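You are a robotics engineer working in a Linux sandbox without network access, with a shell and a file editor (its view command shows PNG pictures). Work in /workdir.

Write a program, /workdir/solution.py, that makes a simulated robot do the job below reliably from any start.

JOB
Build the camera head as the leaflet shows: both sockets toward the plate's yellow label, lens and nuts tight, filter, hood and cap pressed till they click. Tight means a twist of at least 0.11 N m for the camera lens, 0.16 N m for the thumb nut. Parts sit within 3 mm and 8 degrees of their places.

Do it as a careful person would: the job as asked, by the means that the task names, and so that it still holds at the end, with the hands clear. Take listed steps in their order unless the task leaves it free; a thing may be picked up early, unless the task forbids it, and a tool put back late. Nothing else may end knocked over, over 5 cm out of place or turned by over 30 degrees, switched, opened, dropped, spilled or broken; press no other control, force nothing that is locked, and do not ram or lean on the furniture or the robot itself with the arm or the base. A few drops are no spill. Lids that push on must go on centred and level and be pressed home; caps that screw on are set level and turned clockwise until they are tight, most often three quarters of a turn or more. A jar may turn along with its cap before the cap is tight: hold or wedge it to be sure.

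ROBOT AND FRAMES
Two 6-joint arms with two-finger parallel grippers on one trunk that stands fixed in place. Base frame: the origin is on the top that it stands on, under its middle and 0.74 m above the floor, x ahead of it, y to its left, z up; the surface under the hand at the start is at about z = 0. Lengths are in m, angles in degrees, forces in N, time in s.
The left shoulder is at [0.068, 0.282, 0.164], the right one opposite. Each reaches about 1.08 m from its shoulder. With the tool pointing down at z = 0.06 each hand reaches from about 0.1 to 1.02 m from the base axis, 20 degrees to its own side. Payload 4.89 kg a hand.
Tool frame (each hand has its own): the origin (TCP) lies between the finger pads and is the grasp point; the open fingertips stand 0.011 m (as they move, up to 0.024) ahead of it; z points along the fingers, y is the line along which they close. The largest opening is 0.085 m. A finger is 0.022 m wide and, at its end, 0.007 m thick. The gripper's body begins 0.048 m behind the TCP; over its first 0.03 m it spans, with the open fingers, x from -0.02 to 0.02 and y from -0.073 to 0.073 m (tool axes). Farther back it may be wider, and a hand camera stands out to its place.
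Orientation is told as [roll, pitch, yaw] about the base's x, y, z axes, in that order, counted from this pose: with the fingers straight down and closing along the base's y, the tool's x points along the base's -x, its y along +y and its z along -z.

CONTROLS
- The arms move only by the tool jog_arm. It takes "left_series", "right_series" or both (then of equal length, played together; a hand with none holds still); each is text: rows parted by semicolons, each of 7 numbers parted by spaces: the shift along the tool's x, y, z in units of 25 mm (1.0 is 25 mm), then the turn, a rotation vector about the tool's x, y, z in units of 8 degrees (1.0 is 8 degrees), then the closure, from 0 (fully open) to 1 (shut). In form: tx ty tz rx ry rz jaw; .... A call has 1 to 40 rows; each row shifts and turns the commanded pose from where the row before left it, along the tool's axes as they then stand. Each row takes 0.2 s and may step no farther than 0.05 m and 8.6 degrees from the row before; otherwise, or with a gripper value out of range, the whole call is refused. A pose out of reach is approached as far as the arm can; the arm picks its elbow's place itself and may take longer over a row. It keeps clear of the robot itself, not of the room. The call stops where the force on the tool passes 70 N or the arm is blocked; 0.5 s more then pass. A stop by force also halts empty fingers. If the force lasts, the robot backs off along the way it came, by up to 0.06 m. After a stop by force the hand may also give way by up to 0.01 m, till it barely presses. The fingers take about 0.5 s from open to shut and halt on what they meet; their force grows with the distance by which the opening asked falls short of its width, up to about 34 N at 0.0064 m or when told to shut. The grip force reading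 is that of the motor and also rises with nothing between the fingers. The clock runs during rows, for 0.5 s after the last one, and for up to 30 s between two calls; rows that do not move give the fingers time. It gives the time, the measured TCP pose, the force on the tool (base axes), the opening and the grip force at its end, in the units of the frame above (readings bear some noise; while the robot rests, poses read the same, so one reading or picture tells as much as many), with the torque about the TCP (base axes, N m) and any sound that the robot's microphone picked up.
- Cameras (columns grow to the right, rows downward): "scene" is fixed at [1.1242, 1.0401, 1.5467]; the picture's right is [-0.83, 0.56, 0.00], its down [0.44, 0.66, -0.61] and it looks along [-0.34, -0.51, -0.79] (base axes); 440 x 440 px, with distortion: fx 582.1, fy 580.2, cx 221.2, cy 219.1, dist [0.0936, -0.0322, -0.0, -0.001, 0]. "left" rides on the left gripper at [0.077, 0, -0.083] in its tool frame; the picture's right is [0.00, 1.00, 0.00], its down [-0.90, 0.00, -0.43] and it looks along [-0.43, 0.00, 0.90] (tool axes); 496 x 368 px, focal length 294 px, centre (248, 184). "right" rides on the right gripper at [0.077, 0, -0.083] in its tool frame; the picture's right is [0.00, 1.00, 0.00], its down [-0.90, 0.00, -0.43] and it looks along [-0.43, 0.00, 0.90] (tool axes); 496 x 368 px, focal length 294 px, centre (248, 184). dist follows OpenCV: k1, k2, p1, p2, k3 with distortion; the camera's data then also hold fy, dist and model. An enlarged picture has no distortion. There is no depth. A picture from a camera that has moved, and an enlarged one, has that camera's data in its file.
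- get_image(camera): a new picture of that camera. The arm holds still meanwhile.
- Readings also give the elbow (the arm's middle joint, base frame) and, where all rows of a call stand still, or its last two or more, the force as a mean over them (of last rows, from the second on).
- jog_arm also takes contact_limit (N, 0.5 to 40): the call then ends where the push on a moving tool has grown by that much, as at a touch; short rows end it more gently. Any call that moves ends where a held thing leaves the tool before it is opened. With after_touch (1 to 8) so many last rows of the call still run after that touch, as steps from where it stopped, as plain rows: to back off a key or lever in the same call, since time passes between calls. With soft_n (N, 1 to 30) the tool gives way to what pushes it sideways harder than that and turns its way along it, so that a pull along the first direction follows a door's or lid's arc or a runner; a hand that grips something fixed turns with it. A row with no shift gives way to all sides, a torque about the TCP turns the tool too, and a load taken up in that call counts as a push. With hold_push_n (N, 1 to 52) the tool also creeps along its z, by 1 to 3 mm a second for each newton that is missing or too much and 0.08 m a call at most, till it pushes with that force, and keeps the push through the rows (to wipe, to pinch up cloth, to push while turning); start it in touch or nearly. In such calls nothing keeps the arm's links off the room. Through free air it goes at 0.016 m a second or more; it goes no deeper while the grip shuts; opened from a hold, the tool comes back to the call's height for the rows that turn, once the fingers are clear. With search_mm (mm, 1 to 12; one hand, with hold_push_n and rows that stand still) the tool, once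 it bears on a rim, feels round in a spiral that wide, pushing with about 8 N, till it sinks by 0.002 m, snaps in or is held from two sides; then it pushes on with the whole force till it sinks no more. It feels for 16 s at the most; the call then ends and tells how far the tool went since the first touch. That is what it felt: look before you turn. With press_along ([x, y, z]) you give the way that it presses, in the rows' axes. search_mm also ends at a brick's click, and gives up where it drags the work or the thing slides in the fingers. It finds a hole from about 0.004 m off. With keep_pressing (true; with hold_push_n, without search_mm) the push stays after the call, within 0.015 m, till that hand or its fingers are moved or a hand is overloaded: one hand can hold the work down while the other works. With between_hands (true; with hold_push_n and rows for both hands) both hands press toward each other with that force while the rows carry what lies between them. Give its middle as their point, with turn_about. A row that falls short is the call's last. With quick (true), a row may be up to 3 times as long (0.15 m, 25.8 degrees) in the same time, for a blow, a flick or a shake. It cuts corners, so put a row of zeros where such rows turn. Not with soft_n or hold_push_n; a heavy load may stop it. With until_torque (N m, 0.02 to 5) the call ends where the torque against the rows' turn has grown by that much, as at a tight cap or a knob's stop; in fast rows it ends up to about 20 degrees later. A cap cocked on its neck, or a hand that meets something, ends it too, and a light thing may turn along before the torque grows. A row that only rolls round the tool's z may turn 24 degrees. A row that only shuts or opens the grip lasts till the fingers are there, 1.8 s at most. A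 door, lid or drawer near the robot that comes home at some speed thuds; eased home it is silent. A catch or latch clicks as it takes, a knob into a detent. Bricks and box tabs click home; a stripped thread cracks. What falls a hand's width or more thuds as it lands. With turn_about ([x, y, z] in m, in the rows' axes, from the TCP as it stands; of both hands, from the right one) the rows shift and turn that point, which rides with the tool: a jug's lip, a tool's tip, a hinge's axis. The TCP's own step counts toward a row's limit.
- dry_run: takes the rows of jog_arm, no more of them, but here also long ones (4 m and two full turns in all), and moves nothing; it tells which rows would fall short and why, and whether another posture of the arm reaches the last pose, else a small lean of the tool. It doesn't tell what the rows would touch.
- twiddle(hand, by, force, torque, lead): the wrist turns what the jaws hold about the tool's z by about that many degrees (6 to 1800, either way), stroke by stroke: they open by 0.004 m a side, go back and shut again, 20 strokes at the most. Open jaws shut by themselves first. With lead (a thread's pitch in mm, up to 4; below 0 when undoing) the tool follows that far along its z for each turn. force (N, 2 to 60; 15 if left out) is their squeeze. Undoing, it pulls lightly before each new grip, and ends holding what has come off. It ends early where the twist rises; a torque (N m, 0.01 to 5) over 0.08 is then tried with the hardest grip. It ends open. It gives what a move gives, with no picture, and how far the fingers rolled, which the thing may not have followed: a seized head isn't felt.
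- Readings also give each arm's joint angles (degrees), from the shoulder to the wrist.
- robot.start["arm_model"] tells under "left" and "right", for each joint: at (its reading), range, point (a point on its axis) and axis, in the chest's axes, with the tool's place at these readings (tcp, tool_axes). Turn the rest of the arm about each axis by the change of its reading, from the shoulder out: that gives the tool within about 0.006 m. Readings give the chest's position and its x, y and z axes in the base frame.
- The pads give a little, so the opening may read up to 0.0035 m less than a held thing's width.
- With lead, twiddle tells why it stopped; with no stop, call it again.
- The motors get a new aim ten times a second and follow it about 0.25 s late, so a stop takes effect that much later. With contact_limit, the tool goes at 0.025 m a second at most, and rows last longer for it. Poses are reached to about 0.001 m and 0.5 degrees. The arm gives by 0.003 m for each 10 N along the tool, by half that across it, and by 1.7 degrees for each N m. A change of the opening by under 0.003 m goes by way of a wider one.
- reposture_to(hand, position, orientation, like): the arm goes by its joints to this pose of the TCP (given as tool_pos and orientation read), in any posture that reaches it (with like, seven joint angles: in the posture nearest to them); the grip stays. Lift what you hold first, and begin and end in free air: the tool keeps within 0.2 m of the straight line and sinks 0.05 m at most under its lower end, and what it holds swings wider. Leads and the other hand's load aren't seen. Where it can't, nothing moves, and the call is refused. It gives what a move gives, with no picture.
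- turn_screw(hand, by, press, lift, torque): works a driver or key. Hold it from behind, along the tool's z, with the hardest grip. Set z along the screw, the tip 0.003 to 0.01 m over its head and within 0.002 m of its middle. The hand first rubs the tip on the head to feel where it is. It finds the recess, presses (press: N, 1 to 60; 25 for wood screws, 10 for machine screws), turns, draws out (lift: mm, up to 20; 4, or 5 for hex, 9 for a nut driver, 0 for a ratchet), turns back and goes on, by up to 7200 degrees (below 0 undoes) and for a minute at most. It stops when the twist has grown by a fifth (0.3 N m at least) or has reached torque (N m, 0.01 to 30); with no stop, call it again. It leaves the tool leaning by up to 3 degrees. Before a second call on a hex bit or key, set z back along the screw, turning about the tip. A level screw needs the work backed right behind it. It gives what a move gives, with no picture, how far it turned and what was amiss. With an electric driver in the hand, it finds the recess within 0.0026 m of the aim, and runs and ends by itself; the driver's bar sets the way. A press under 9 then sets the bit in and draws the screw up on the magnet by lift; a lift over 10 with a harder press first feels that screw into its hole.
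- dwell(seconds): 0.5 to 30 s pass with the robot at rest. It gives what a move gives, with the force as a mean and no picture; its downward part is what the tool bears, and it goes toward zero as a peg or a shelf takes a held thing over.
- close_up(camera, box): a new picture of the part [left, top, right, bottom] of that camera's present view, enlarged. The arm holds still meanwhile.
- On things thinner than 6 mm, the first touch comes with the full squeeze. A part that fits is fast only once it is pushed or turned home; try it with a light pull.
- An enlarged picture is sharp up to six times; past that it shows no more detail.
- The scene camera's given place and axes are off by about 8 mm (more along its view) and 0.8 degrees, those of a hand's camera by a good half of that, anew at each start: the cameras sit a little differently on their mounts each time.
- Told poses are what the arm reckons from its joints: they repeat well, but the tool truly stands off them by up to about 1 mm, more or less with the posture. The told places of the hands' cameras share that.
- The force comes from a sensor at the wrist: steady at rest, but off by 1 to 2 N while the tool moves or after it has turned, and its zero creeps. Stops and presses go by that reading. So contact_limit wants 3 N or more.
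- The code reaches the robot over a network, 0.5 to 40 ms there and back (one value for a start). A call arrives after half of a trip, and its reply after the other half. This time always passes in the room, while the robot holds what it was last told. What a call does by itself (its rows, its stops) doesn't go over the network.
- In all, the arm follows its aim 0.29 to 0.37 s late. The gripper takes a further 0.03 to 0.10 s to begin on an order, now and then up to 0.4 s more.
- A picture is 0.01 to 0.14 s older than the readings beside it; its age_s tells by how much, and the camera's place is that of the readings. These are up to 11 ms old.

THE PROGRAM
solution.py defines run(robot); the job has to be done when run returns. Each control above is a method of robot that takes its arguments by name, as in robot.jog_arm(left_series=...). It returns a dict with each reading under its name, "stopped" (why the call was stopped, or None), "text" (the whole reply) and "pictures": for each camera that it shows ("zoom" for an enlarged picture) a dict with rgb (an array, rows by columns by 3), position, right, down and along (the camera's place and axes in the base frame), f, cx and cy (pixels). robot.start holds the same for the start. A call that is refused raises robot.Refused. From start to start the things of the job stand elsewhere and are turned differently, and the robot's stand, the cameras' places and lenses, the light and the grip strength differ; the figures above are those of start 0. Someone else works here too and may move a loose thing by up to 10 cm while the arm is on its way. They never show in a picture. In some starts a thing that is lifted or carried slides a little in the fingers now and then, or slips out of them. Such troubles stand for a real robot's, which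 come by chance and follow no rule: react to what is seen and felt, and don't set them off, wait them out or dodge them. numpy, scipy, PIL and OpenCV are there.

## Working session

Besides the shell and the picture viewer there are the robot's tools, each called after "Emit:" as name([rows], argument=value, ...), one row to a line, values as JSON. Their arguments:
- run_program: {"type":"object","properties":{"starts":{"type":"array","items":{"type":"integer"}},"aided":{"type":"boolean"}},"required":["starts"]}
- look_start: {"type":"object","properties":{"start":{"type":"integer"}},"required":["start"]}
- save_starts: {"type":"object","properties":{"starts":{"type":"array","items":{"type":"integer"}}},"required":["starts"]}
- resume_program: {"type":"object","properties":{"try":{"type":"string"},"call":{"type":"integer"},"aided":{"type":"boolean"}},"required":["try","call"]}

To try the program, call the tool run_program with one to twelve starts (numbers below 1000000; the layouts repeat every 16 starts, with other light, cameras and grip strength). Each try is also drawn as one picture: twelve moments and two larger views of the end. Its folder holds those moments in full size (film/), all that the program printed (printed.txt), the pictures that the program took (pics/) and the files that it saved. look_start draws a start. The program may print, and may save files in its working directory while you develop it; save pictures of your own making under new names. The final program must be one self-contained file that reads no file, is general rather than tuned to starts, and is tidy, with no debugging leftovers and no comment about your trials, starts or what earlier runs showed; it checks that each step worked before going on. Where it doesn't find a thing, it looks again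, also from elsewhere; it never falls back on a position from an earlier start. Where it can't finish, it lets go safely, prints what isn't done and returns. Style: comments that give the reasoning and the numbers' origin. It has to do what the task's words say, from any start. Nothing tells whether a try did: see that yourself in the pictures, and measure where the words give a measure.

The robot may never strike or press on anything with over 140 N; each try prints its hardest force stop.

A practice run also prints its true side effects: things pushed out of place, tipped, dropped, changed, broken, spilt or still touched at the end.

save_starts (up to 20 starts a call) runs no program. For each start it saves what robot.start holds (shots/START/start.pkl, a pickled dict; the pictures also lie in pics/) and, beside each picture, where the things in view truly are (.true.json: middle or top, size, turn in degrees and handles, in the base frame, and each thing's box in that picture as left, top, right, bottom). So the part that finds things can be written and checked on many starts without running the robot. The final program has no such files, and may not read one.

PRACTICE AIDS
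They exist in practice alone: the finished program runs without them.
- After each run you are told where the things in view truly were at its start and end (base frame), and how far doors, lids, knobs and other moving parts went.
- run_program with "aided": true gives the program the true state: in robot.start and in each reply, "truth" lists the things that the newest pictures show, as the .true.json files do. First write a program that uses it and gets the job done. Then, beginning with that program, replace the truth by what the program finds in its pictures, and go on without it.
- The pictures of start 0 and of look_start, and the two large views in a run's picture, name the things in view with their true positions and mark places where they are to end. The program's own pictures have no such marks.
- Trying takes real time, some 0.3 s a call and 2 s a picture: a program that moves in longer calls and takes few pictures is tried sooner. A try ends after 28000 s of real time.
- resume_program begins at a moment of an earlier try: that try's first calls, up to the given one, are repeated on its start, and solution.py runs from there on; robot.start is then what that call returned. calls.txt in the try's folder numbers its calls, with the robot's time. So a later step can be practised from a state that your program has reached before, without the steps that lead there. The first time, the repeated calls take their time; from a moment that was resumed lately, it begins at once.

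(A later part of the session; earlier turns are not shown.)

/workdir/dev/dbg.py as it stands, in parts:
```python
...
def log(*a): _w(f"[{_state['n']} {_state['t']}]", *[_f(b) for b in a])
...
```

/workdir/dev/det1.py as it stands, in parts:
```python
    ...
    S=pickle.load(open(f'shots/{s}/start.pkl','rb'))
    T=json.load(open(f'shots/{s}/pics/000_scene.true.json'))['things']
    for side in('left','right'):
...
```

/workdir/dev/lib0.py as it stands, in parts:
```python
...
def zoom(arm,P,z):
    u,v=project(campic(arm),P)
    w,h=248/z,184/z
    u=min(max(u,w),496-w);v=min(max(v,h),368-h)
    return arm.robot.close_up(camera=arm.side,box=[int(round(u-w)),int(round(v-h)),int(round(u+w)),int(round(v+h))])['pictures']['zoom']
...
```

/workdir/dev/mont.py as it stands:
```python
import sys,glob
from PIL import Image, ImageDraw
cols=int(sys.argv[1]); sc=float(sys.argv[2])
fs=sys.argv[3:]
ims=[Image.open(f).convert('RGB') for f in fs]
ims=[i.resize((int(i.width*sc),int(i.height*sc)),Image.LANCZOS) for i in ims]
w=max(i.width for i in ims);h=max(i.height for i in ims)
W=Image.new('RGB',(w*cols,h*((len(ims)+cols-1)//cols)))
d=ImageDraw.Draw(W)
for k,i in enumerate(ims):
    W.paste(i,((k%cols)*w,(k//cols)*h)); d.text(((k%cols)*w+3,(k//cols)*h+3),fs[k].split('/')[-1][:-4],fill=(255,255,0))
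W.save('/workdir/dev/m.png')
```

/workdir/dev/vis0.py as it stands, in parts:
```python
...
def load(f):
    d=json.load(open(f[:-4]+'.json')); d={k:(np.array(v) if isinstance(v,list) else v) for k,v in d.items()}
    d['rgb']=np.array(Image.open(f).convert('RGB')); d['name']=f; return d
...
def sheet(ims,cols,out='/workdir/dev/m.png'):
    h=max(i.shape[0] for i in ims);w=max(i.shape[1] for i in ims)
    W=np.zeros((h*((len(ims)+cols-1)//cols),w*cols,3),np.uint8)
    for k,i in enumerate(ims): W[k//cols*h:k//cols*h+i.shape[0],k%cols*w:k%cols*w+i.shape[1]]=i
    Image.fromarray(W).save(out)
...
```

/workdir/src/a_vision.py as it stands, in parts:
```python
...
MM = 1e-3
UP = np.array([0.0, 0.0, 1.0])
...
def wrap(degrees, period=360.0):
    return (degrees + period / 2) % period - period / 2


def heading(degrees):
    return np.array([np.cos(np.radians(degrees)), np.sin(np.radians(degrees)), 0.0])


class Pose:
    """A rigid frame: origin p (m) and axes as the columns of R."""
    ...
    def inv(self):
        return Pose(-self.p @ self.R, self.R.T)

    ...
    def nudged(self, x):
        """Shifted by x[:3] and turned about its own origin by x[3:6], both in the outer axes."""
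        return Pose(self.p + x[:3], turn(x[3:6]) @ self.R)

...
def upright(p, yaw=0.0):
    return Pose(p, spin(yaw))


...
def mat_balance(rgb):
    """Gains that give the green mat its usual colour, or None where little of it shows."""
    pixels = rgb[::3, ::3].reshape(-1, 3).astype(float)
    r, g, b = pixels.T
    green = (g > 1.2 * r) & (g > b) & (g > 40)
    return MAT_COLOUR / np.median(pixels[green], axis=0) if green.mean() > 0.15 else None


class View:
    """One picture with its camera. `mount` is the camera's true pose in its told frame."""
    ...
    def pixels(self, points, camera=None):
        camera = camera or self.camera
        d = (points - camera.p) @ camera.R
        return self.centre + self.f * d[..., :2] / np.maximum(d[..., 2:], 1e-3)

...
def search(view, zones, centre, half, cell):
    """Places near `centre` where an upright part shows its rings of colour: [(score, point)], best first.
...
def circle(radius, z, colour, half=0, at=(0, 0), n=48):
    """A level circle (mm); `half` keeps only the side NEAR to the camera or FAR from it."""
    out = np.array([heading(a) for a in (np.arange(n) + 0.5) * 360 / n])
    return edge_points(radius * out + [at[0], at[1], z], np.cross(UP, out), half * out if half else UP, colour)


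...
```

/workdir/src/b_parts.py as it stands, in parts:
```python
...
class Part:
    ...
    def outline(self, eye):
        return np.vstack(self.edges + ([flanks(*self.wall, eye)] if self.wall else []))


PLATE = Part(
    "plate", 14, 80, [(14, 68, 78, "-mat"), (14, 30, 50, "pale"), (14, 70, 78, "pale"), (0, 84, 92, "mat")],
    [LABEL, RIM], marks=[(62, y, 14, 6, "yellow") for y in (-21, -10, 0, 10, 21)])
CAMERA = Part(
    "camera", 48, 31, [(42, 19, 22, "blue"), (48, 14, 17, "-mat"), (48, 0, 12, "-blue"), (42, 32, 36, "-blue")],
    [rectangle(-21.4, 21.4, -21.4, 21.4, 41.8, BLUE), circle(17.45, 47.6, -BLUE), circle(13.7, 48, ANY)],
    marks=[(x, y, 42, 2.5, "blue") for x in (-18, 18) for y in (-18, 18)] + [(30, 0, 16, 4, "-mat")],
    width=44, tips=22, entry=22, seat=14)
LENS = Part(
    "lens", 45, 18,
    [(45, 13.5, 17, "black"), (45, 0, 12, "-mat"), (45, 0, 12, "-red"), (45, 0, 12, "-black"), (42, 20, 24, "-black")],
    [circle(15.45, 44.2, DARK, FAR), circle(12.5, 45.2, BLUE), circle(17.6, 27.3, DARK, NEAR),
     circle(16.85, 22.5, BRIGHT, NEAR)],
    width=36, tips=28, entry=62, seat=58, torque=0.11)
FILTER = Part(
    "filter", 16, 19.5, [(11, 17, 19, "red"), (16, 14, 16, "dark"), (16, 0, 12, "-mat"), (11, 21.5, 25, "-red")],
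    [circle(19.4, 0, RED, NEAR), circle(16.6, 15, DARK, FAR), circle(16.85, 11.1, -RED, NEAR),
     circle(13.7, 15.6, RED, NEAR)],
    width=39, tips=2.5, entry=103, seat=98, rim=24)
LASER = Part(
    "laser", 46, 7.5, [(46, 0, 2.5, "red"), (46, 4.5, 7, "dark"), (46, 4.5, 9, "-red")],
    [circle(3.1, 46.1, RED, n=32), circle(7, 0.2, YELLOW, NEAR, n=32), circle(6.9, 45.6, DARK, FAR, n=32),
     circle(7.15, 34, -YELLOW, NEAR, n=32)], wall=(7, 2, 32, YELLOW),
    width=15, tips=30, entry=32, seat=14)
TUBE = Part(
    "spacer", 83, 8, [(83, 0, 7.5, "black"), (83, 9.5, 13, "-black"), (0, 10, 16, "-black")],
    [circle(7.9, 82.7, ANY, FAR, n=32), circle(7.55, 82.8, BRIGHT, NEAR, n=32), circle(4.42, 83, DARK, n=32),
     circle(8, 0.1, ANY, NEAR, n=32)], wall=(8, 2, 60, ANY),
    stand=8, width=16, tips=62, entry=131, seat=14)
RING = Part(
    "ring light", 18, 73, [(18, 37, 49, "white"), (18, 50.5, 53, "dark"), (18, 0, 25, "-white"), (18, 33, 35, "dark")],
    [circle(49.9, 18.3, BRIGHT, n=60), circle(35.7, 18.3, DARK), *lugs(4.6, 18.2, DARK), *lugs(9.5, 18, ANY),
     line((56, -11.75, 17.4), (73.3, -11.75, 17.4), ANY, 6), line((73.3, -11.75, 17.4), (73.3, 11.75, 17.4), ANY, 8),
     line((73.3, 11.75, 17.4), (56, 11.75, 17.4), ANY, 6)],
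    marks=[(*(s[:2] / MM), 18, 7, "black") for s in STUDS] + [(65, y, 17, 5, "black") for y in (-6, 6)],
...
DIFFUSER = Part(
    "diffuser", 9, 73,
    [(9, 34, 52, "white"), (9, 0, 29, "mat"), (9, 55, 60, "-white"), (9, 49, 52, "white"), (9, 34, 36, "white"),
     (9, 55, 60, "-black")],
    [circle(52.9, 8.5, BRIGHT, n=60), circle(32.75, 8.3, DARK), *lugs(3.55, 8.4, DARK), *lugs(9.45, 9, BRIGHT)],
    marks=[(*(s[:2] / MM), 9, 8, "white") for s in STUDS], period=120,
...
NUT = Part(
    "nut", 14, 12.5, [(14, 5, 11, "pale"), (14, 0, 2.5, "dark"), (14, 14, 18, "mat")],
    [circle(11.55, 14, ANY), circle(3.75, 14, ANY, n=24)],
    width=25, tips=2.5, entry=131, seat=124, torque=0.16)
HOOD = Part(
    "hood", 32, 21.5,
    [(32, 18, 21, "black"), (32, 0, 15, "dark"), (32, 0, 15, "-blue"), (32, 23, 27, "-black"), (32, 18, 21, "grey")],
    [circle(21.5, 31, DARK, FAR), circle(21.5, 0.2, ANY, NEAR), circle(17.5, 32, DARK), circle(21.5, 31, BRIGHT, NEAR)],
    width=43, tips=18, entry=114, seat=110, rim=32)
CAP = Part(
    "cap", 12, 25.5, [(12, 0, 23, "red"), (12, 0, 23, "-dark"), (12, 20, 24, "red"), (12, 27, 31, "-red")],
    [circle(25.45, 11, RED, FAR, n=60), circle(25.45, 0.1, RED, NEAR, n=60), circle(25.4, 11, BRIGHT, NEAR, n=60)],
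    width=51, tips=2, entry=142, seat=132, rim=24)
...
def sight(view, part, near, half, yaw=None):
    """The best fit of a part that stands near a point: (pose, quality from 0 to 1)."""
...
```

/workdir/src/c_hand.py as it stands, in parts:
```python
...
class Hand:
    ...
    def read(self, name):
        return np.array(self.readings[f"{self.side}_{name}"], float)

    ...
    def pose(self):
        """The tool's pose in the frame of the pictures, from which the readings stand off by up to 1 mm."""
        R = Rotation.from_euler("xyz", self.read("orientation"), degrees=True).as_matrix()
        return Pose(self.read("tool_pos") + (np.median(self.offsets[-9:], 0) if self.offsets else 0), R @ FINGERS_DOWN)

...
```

```bash
cd /workdir; ls runs/013*; grep -h "^\[" runs/013*/log.txt | cut -c1-200
```

```text
calls.txt
film
film.png
log.txt
pics
printed.txt
solution.py
[5 3.1] plate <[493.8, 80.5, 0.0] r[0.0, -0.0, 12.3]> 0.80
[14 17.6] calibrate left <[1.0, -1.1, 1.9] r[-0.4, 0.2, 0.3]> <[491.2, 81.2, 0.1] r[0.1, -0.0, 12.4]> 0.95
[16 20.7] offsets [0.82, 0.97, 0.54] [0.15, 0.13, 0.09]
[31 34.4] calibrate right <[5.3, 0.5, -0.5] r[0.4, -0.6, -0.4]> <[491.6, 81.0, -0.2] r[-0.0, 0.0, 12.6]> 0.91
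[33 37.0] offsets [0.92, 0.57, -0.42] [0.08, 0.11, 0.16]
```

Emit:
run_program(starts=[0,6,9,12], aided=true)

```text
start 0: the program ran to its end; ended at 38 s after 41 calls; force stops 0; side effects: none; picture: runs/014_start0/film.png
truly, at the start (base frame, m): head plate middle [0.511, 0.132, 0.065], turned 91.0 degrees; inspection camera middle [0.42, -0.025, 0.024], turned 128.0 degrees; line laser middle [0.624, 0.244, 0.023], turned 63.0 degrees; line laser middle [0.562, 0.301, 0.023], turned 67.0 degrees; spacer tube middle [0.4, -0.225, 0.05], turned 90.0 degrees; spacer tube middle [0.4, -0.17, 0.05], turned 90.0 degrees; spacer tube middle [0.4, -0.115, 0.05], turned 90.0 degrees; ring light middle [0.42, 0.299, 0.009], turned 94.0 degrees; diffuser ring middle [0.388, 0.503, 0.005], turned 79.0 degrees; camera lens middle [0.512, -0.047, 0.023], turned 58.0 degrees; lens filter middle [0.483, -0.242, 0.008], turned 69.0 degrees; lens hood middle [0.551, -0.174, 0.016], turned 107.0 degrees; lens cap middle [0.635, -0.024, 0.006], turned 68.0 degrees; thumb nut middle [0.642, 0.349, 0.007], turned 65.0 degrees; thumb nut middle [0.504, 0.46, 0.007], turned 110.0 degrees; thumb nut middle [0.578, 0.416, 0.007], turned 79.0 degrees
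truly, at the end (base frame, m): head plate middle [0.511, 0.132, 0.065], turned 91.0 degrees; inspection camera middle [0.42, -0.025, 0.024], turned 128.0 degrees; line laser middle [0.624, 0.244, 0.023], turned 63.0 degrees; line laser middle [0.562, 0.301, 0.023], turned 67.0 degrees; spacer tube middle [0.4, -0.225, 0.05], turned 90.0 degrees; spacer tube middle [0.4, -0.17, 0.05], turned 90.0 degrees; spacer tube middle [0.4, -0.115, 0.05], turned 90.0 degrees; ring light middle [0.42, 0.299, 0.009], turned 94.0 degrees; diffuser ring middle [0.388, 0.503, 0.005], turned 79.0 degrees; camera lens middle [0.512, -0.047, 0.023], turned 58.0 degrees; lens filter middle [0.483, -0.242, 0.008], turned 69.0 degrees; lens hood middle [0.551, -0.174, 0.016], turned 107.0 degrees; lens cap middle [0.635, -0.024, 0.006], turned 68.0 degrees; thumb nut middle [0.642, 0.349, 0.007], turned 65.0 degrees; thumb nut middle [0.504, 0.46, 0.007], turned 110.0 degrees; thumb nut middle [0.578, 0.416, 0.007], turned 79.0 degrees

start 6: the program ran to its end; ended at 38 s after 41 calls; force stops 0; side effects: none; picture: runs/014_start6/film.png
truly, at the start (base frame, m): head plate middle [0.53, 0.095, 0.065], turned 72.0 degrees; inspection camera middle [0.463, -0.064, 0.024], turned 130.0 degrees; line laser middle [0.582, 0.233, 0.023], turned 87.0 degrees; line laser middle [0.496, 0.375, 0.023], turned 123.0 degrees; spacer tube middle [0.4, -0.225, 0.05], turned 90.0 degrees; spacer tube middle [0.4, -0.17, 0.05], turned 90.0 degrees; spacer tube middle [0.4, -0.115, 0.05], turned 90.0 degrees; ring light middle [0.417, 0.279, 0.009], turned 92.0 degrees; diffuser ring middle [0.482, 0.504, 0.005], turned 92.0 degrees; camera lens middle [0.525, -0.184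, 0.023], turned 76.0 degrees; lens filter middle [0.563, -0.277, 0.008], turned 54.0 degrees; lens hood middle [0.643, -0.219, 0.016], turned 72.0 degrees; lens cap middle [0.593, -0.087, 0.006], turned 98.0 degrees; thumb nut middle [0.645, 0.332, 0.007], turned 83.0 degrees; thumb nut middle [0.6, 0.425, 0.007], turned 117.0 degrees; thumb nut middle [0.547, 0.335, 0.007], turned 106.0 degrees
truly, at the end (base frame, m): head plate middle [0.53, 0.095, 0.065], turned 72.0 degrees; inspection camera middle [0.463, -0.064, 0.024], turned 130.0 degrees; line laser middle [0.582, 0.233, 0.023], turned 87.0 degrees; line laser middle [0.496, 0.375, 0.023], turned 123.0 degrees; spacer tube middle [0.4, -0.225, 0.05], turned 90.0 degrees; spacer tube middle [0.4, -0.17, 0.05], turned 90.0 degrees; spacer tube middle [0.4, -0.115, 0.05], turned 90.0 degrees; ring light middle [0.417, 0.279, 0.009], turned 92.0 degrees; diffuser ring middle [0.482, 0.504, 0.005], turned 92.0 degrees; camera lens middle [0.525, -0.184, 0.023], turned 76.0 degrees; lens filter middle [0.563, -0.277, 0.008], turned 54.0 degrees; lens hood middle [0.643, -0.219, 0.016], turned 72.0 degrees; lens cap middle [0.593, -0.087, 0.006], turned 98.0 degrees; thumb nut middle [0.645, 0.332, 0.007], turned 83.0 degrees; thumb nut middle [0.6, 0.425, 0.007], turned 117.0 degrees; thumb nut middle [0.547, 0.335, 0.007], turned 106.0 degrees

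start 9: the program ran to its end; ended at 37 s after 41 calls; force stops 0; side effects: none; picture: runs/014_start9/film.png
truly, at the start (base frame, m): head plate middle [0.463, 0.076, 0.065], turned 100.0 degrees; inspection camera middle [0.473, -0.081, 0.024], turned 122.0 degrees; line laser middle [0.582, 0.209, 0.023], turned 87.0 degrees; line laser middle [0.636, 0.234, 0.023], turned 75.0 degrees; spacer tube middle [0.4, -0.225, 0.05], turned 90.0 degrees; spacer tube middle [0.4, -0.17, 0.05], turned 90.0 degrees; spacer tube middle [0.4, -0.115, 0.05], turned 90.0 degrees; ring light middle [0.465, 0.288, 0.009], turned 107.0 degrees; diffuser ring middle [0.47, 0.498, 0.005], turned 101.0 degrees; camera lens middle [0.455, -0.189, 0.023], turned 82.0 degrees; lens filter middle [0.538, -0.27, 0.008], turned 93.0 degrees; lens hood middle [0.646, -0.225, 0.016], turned 117.0 degrees; lens cap middle [0.577, -0.124, 0.006], turned 101.0 degrees; thumb nut middle [0.625, 0.284, 0.007], turned 98.0 degrees; thumb nut middle [0.612, 0.43, 0.007], turned 110.0 degrees; thumb nut middle [0.654, 0.477, 0.007], turned 90.0 degrees
truly, at the end (base frame, m): head plate middle [0.463, 0.076, 0.065], turned 100.0 degrees; inspection camera middle [0.473, -0.081, 0.024], turned 122.0 degrees; line laser middle [0.582, 0.209, 0.023], turned 87.0 degrees; line laser middle [0.636, 0.234, 0.023], turned 75.0 degrees; spacer tube middle [0.4, -0.225, 0.05], turned 90.0 degrees; spacer tube middle [0.4, -0.17, 0.05], turned 90.0 degrees; spacer tube middle [0.4, -0.115, 0.05], turned 90.0 degrees; ring light middle [0.465, 0.288, 0.009], turned 107.0 degrees; diffuser ring middle [0.47, 0.498, 0.005], turned 101.0 degrees; camera lens middle [0.455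, -0.189, 0.023], turned 82.0 degrees; lens filter middle [0.538, -0.27, 0.008], turned 93.0 degrees; lens hood middle [0.646, -0.225, 0.016], turned 117.0 degrees; lens cap middle [0.577, -0.124, 0.006], turned 101.0 degrees; thumb nut middle [0.625, 0.284, 0.007], turned 98.0 degrees; thumb nut middle [0.612, 0.43, 0.007], turned 110.0 degrees; thumb nut middle [0.654, 0.477, 0.007], turned 90.0 degrees

start 12: the program ran to its end; ended at 38 s after 41 calls; force stops 0; side effects: none; picture: runs/014_start12/film.png
truly, at the start (base frame, m): head plate middle [0.474, 0.071, 0.065], turned 92.0 degrees; inspection camera middle [0.505, -0.072, 0.024], turned 131.0 degrees; line laser middle [0.626, 0.149, 0.023], turned 83.0 degrees; line laser middle [0.648, 0.27, 0.023], turned 72.0 degrees; spacer tube middle [0.4, -0.225, 0.05], turned 90.0 degrees; spacer tube middle [0.4, -0.17, 0.05], turned 90.0 degrees; spacer tube middle [0.4, -0.115, 0.05], turned 90.0 degrees; ring light middle [0.487, 0.272, 0.009], turned 110.0 degrees; diffuser ring middle [0.455, 0.473, 0.005], turned 91.0 degrees; camera lens middle [0.491, -0.166, 0.023], turned 78.0 degrees; lens filter middle [0.506, -0.258, 0.008], turned 73.0 degrees; lens hood middle [0.582, -0.183, 0.016], turned 81.0 degrees; lens cap middle [0.655, -0.083, 0.006], turned 93.0 degrees; thumb nut middle [0.61, 0.369, 0.007], turned 112.0 degrees; thumb nut middle [0.594, 0.425, 0.007], turned 80.0 degrees; thumb nut middle [0.659, 0.414, 0.007], turned 84.0 degrees
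truly, at the end (base frame, m): head plate middle [0.474, 0.071, 0.065], turned 92.0 degrees; inspection camera middle [0.505, -0.072, 0.024], turned 131.0 degrees; line laser middle [0.626, 0.149, 0.023], turned 83.0 degrees; line laser middle [0.648, 0.27, 0.023], turned 72.0 degrees; spacer tube middle [0.4, -0.225, 0.05], turned 90.0 degrees; spacer tube middle [0.4, -0.17, 0.05], turned 90.0 degrees; spacer tube middle [0.4, -0.115, 0.05], turned 90.0 degrees; ring light middle [0.487, 0.272, 0.009], turned 110.0 degrees; diffuser ring middle [0.455, 0.473, 0.005], turned 91.0 degrees; camera lens middle [0.491, -0.166, 0.023], turned 78.0 degrees; lens filter middle [0.506, -0.258, 0.008], turned 73.0 degrees; lens hood middle [0.582, -0.183, 0.016], turned 81.0 degrees; lens cap middle [0.655, -0.083, 0.006], turned 93.0 degrees; thumb nut middle [0.61, 0.369, 0.007], turned 112.0 degrees; thumb nut middle [0.594, 0.425, 0.007], turned 80.0 degrees; thumb nut middle [0.659, 0.414, 0.007], turned 84.0 degrees
```

```bash
cd /workdir; grep -h "^\[" runs/014*/log.txt | grep -v offsets | cut -c1-200; ls runs/013_start5/pics/*.png | xargs -n1 basename | tr '\n' ' '; python3 dev/mont.py 3 1 $(ls runs/013_start5/pics/*_left.png | tail -1) $(ls runs/013_start5/pics/*_right.png | tail -1) $(ls runs/014_start0/pics/*_right.png | tail -1)
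```

```text
[5 3.2] plate <[514.6, 128.9, 0.0] r[0.0, -0.0, 1.4]> 0.83
[14 17.6] calibrate left <[-1.9, 2.6, 2.0] r[-0.6, 0.2, -0.2]> <[511.9, 131.2, 0.0] r[0.0, -0.0, 0.7]> 0.97
[31 34.6] calibrate right <[0.3, 0.6, 3.0] r[0.5, 0.4, 0.0]> <[511.8, 131.3, -0.1] r[-0.0, -0.0, 1.0]> 0.96
[5 3.0] plate <[473.2, 61.7, 0.0] r[0.0, 0.0, 2.5]> 0.82
[14 17.8] calibrate left <[-2.3, -2.7, 7.1] r[0.0, 0.0, 0.3]> <[473.9, 70.1, 0.1] r[0.0, 0.0, 1.9]> 0.96
[31 35.0] calibrate right <[4.2, 0.7, 5.0] r[0.3, 0.5, 0.5]> <[473.7, 70.5, 0.1] r[-0.0, -0.0, 1.8]> 0.97
[5 3.2] plate <[525.3, 95.6, -0.0] r[-0.0, -0.0, -17.7]> 0.71
[14 17.4] calibrate left <[-1.3, 2.4, 0.2] r[-0.0, 0.1, 0.4]> <[529.7, 95.4, -0.0] r[-0.0, -0.1, -18.1]> 0.96
[31 34.4] calibrate right <[-4.6, 5.5, -2.9] r[0.2, 0.1, -0.1]> <[529.9, 95.3, -0.0] r[-0.1, 0.0, -18.1]> 0.95
[5 3.1] plate <[458.5, 80.2, -0.0] r[0.0, -0.0, 10.2]> 0.84
[14 17.4] calibrate left <[-0.0, -0.5, 13.1] r[0.3, -0.1, -0.7]> <[461.8, 76.5, 0.1] r[0.1, 0.1, 9.8]> 0.96
[31 34.4] calibrate right <[-1.5, 2.4, -3.7] r[0.0, -0.5, 0.3]> <[462.4, 76.3, 0.1] r[-0.0, 0.1, 9.7]> 0.96
000_left.png 000_right.png 000_scene.png 003_right.png 004_left.png 005_zoom.png 006_scene.png 008_zoom.png 011_zoom.png 014_zoom.png 016_zoom.png 019_left.png 020_zoom.png 021_zoom.png 022_zoom.png 023_zoom.png 024_zoom.png 025_zoom.png 026_zoom.png 028_zoom.png 031_zoom.png 034_zoom.png 036_zoom.png 039_right.png 040_zoom.png 041_zoom.png 042_zoom.png 043_zoom.png 044_zoom.png 045_zoom.png 046_zoom.png 047_zoom.png 
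```

View /workdir/dev/m.png

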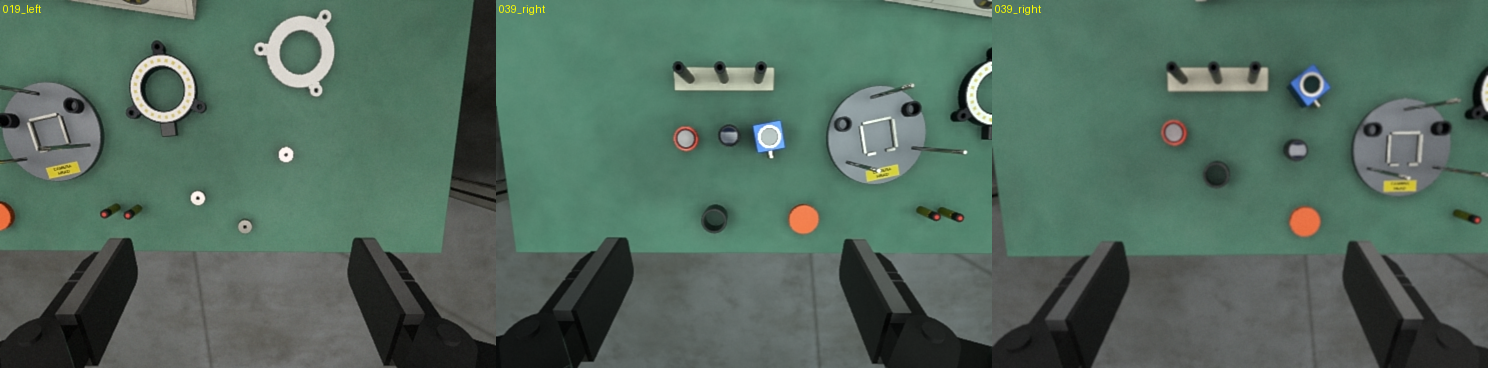

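```bash
cd /workdir && cat > dev/off.py <<'EOF'
import sys,json,glob,time,re,os;sys.path.insert(0,'dev')
exec(open('src/a_vision.py').read()+open('src/b_parts.py').read()+open('src/c_hand.py').read())
from vis0 import load,sheet
def mk(c): return Pose().nudged(np.array(c)*[MM,MM,MM,.017453,.017453,.017453])
NM={'head plate':PLATE,'inspection camera':CAMERA,'camera lens':LENS,'lens filter':FILTER,'lens hood':HOOD,'lens cap':CAP,'spacer tube':TUBE,'line laser':LASER,'thumb nut':NUT,'ring light':RING,'diffuser ring':DIFFUSER}
def mounts(run):
    M={}
    for l in open(run+'/log.txt'):
        m=re.search(r'calibrate (\w+) <(\[.*?\]) r(\[.*?\])>',l)
        if m: M[m[1]]=mk(eval(m[2])+eval(m[3]))
    return M
def foot(t):
    p=NM[t['name']];y=t['yaw']-90;c=np.array([*t['centre'][:2],p.stand*MM])
    if p is CAMERA: c-=7*MM*heading(y)
    if p is DIFFUSER: c+=9.7*MM*heading(y)
    return upright(c,y)
def draw(v,pose,o,sc=2):
    im=cv2.resize(np.clip(v.image,0,255).astype(np.uint8),None,fx=sc,fy=sc,interpolation=cv2.INTER_AREA if sc<1 else cv2.INTER_CUBIC)
    if pose is None: return im
    o=o[((v.camera.p-pose(o[:,:3]))*(o[:,6:9]@pose.R.T)).sum(1)>0]
    for u,w in (v.pixels(pose(o[:,:3]))+.5)*sc-.5:
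        if 0<=u<im.shape[1]-1 and 0<=w<im.shape[0]-1: cv2.circle(im,(int(round(u*8)),int(round(w*8))),7,(255,0,255),-1,cv2.LINE_AA,3)
    return im
def view(f,M,g=None):
    p=load(f);b=mat_balance(p['rgb'])
    return View(p,b if b is not None else (g if g is not None else np.ones(3)),M)
EOF
cat > dev/det2.py <<'EOF'
exec(open('dev/off.py').read())
import collections
wide=collections.defaultdict(lambda:([],[]));zoom=collections.defaultdict(lambda:([],[],[]))
out=[]
for run in ['runs/013_start5']+sorted(glob.glob('runs/014_*')):
    M=mounts(run);s=run.split('start')[1]
    T=json.load(open(f'shots/{s}/pics/000_scene.true.json'))['things']
    for side in ('left','right'):
        f=sorted(glob.glob(f'{run}/pics/*_{side}.png'))[-1];v=view(f,M[side]);n=int(os.path.basename(f)[:3])
        mine=[t for t in T if t['name']!='head plate' and (t['centre'][1]>0.1)==(side=='left')]
        for nm,part in NM.items():
            if not any(t['name']==nm for t in mine): continue
            c=search(v,part.zones,np.array([.5,v.camera.p[1],part.stand*MM]),np.array([.22,.33]),max(1,part.radius/25)*MM)
            for sc,p in c:
                d=[(np.linalg.norm((foot(t).p-p)[:2]),t['name']) for t in T]
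                if min(x for x,k in d if k==nm)<0.008: wide[nm][0].append(round(sc,2))
                else: wide[nm][1].append((round(sc,2),min(d)[1][-6:] if min(d)[0]<.08 else str(p[:2].round(2))))
        for k,t in enumerate(mine):
            z=view(f'{run}/pics/{n+1+k:03d}_zoom.png',M[side]);P=foot(t);part=NM[t['name']]
            t0=time.time();pose,q=sight(z,part,P.p,0.012)
            zoom[t['name']][0].append(round(q,2));zoom[t['name']][2].append(None if pose is None else (np.linalg.norm(pose.p-P.p)/MM).round(1) if not part.marks else round(wrap(pose.yaw-P.yaw,part.period)))
            if q<.7: out.append(draw(z,pose,part.outline((pose or P).inv()(z.camera.p)),.5))
            for nm,o in NM.items():
                if o is not part and o.radius<40 and part.radius<40:
                    q=sight(z,o,P.p*[1,1,0]+UP*o.stand*MM,0.012)[1]
                    if q>.3: zoom[nm][1].append((round(q,2),t['name'][-6:]))
F=lambda a:str(a).replace('np.float64','').replace('(','').replace(')','').replace("'",'')
for nm in wide: print(nm,'\n  wide',len(wide[nm][0]),sorted(wide[nm][0])[:5],F(sorted(wide[nm][1])[::-1][:5]),'\n  zoom',F(sorted(zoom[nm][0])[:6]),'err',F(zoom[nm][2][:6]),'false',F(sorted(zoom[nm][1])[::-1][:3]))
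if out: sheet(out[:18],6)
EOF
python3 dev/det2.py
```

```text
line laser 
  wide 10 [0.95, 0.96, 0.96, 0.96, 0.97] [0.72, [0.32 0.08], 0.7, [0.32 0.08], 0.63, [0.32 0.35], 0.62, [0.31 0.34], 0.49, [0.32 0.07]] 
  zoom [0.72, 0.78, 0.8, 0.86, 0.87, 0.87] err [1.5, 1.4, 1.4, 2.2, 0.1, 0.6] false [0.34, filter, 0.34, filter]
thumb nut 
  wide 13 [0.72, 0.73, 0.75, 0.78, 0.82] [0.84, r ring, 0.82, r ring, 0.82, r ring, 0.81, r ring, 0.81, r ring] 
  zoom [0.96, 0.96, 0.97, 0.98, 0.99, 0.99] err [1.7, 2.2, 1.4, 1.4, 2.3, 1.9] false [0.52, a lens, 0.49, filter, 0.42, a lens]
ring light 
  wide 5 [0.75, 0.82, 0.82, 0.92, 0.97] [0.5, r ring, 0.46,  light, 0.41,  light, 0.4, [0.49 0.24], 0.39, r ring] 
  zoom [0.91, 0.93, 0.93, 0.94, 0.95] err [0, 0, 0, 0, 0] false []
diffuser ring 
  wide 5 [0.95, 0.95, 0.96, 0.96, 0.96] [0.75,  light, 0.72,  light, 0.72,  light, 0.7,  light, 0.69,  light] 
  zoom [0.93, 0.93, 0.93, 0.93, 0.94] err [-1, 0, 0, 1, 0] false []
inspection camera 
  wide 5 [0.92, 0.93, 0.94, 0.95, 0.95] [0.55, a lens, 0.52, a lens, 0.5, camera, 0.5, a lens, 0.49, [0.34 0.18]] 
  zoom [0.91, 0.95, 0.95, 0.95, 0.95] err [0, 1, 0, 0, 0] false []
camera lens 
  wide 5 [0.87, 0.88, 0.89, 0.91, 0.93] [0.79, r tube, 0.78, r tube, 0.78, r tube, 0.78, r tube, 0.78, filter] 
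  zoom [0.72, 0.74, 0.76, 0.79, 0.83] err [0.4, 0.3, 1.2, 0.9, 0.6] false [0.51, filter, 0.51, filter, 0.47, filter]
lens filter 
  wide 5 [0.63, 0.79, 0.8, 0.83, 0.96] [0.63, [0.31 0.08], 0.61, [0.32 0.09], 0.54, ns cap, 0.53, [0.31 0.06], 0.52, ns cap] 
  zoom [0.67, 0.78, 0.82, 0.89, 0.93] err [1.5, 1.7, 0.9, 0.4, 0.9] false []
lens hood 
  wide 5 [0.89, 0.89, 0.89, 0.9, 0.92] [0.84, [ 0.67 -0.33], 0.83, [0.67 0.07], 0.83, [ 0.68 -0.36], 0.82, [0.7  0.06], 0.81, [0.68 0.05]] 
  zoom [0.86, 0.86, 0.87, 0.88, 0.89] err [0.5, 1.1, 0.7, 0.7, 1.2] false [0.33, a lens, 0.31, a lens]
lens cap 
  wide 5 [0.99, 1.0, 1.0, 1.0, 1.0] [0.59, filter, 0.58, filter, 0.57, filter, 0.57, filter, 0.51, filter] 
  zoom [0.89, 0.91, 0.91, 0.92, 0.96] err [0.7, 1.0, 1.4, 1.0, 1.1] false []
spacer tube 
  wide 12 [0.84, 0.85, 0.85, 0.85, 0.85] [0.95, [0.44 0.19], 0.94, [0.52 0.17], 0.93, [0.46 0.16], 0.92, [0.5  0.19], 0.87, [0.45 0.17]] 
  zoom [0.79, 0.85, 0.87, 0.88, 0.89, 0.9] err [1.1, 0.9, 1.0, 1.3, 1.2, 1.0] false [0.53, a lens, 0.48, a lens, 0.46, a lens]
```

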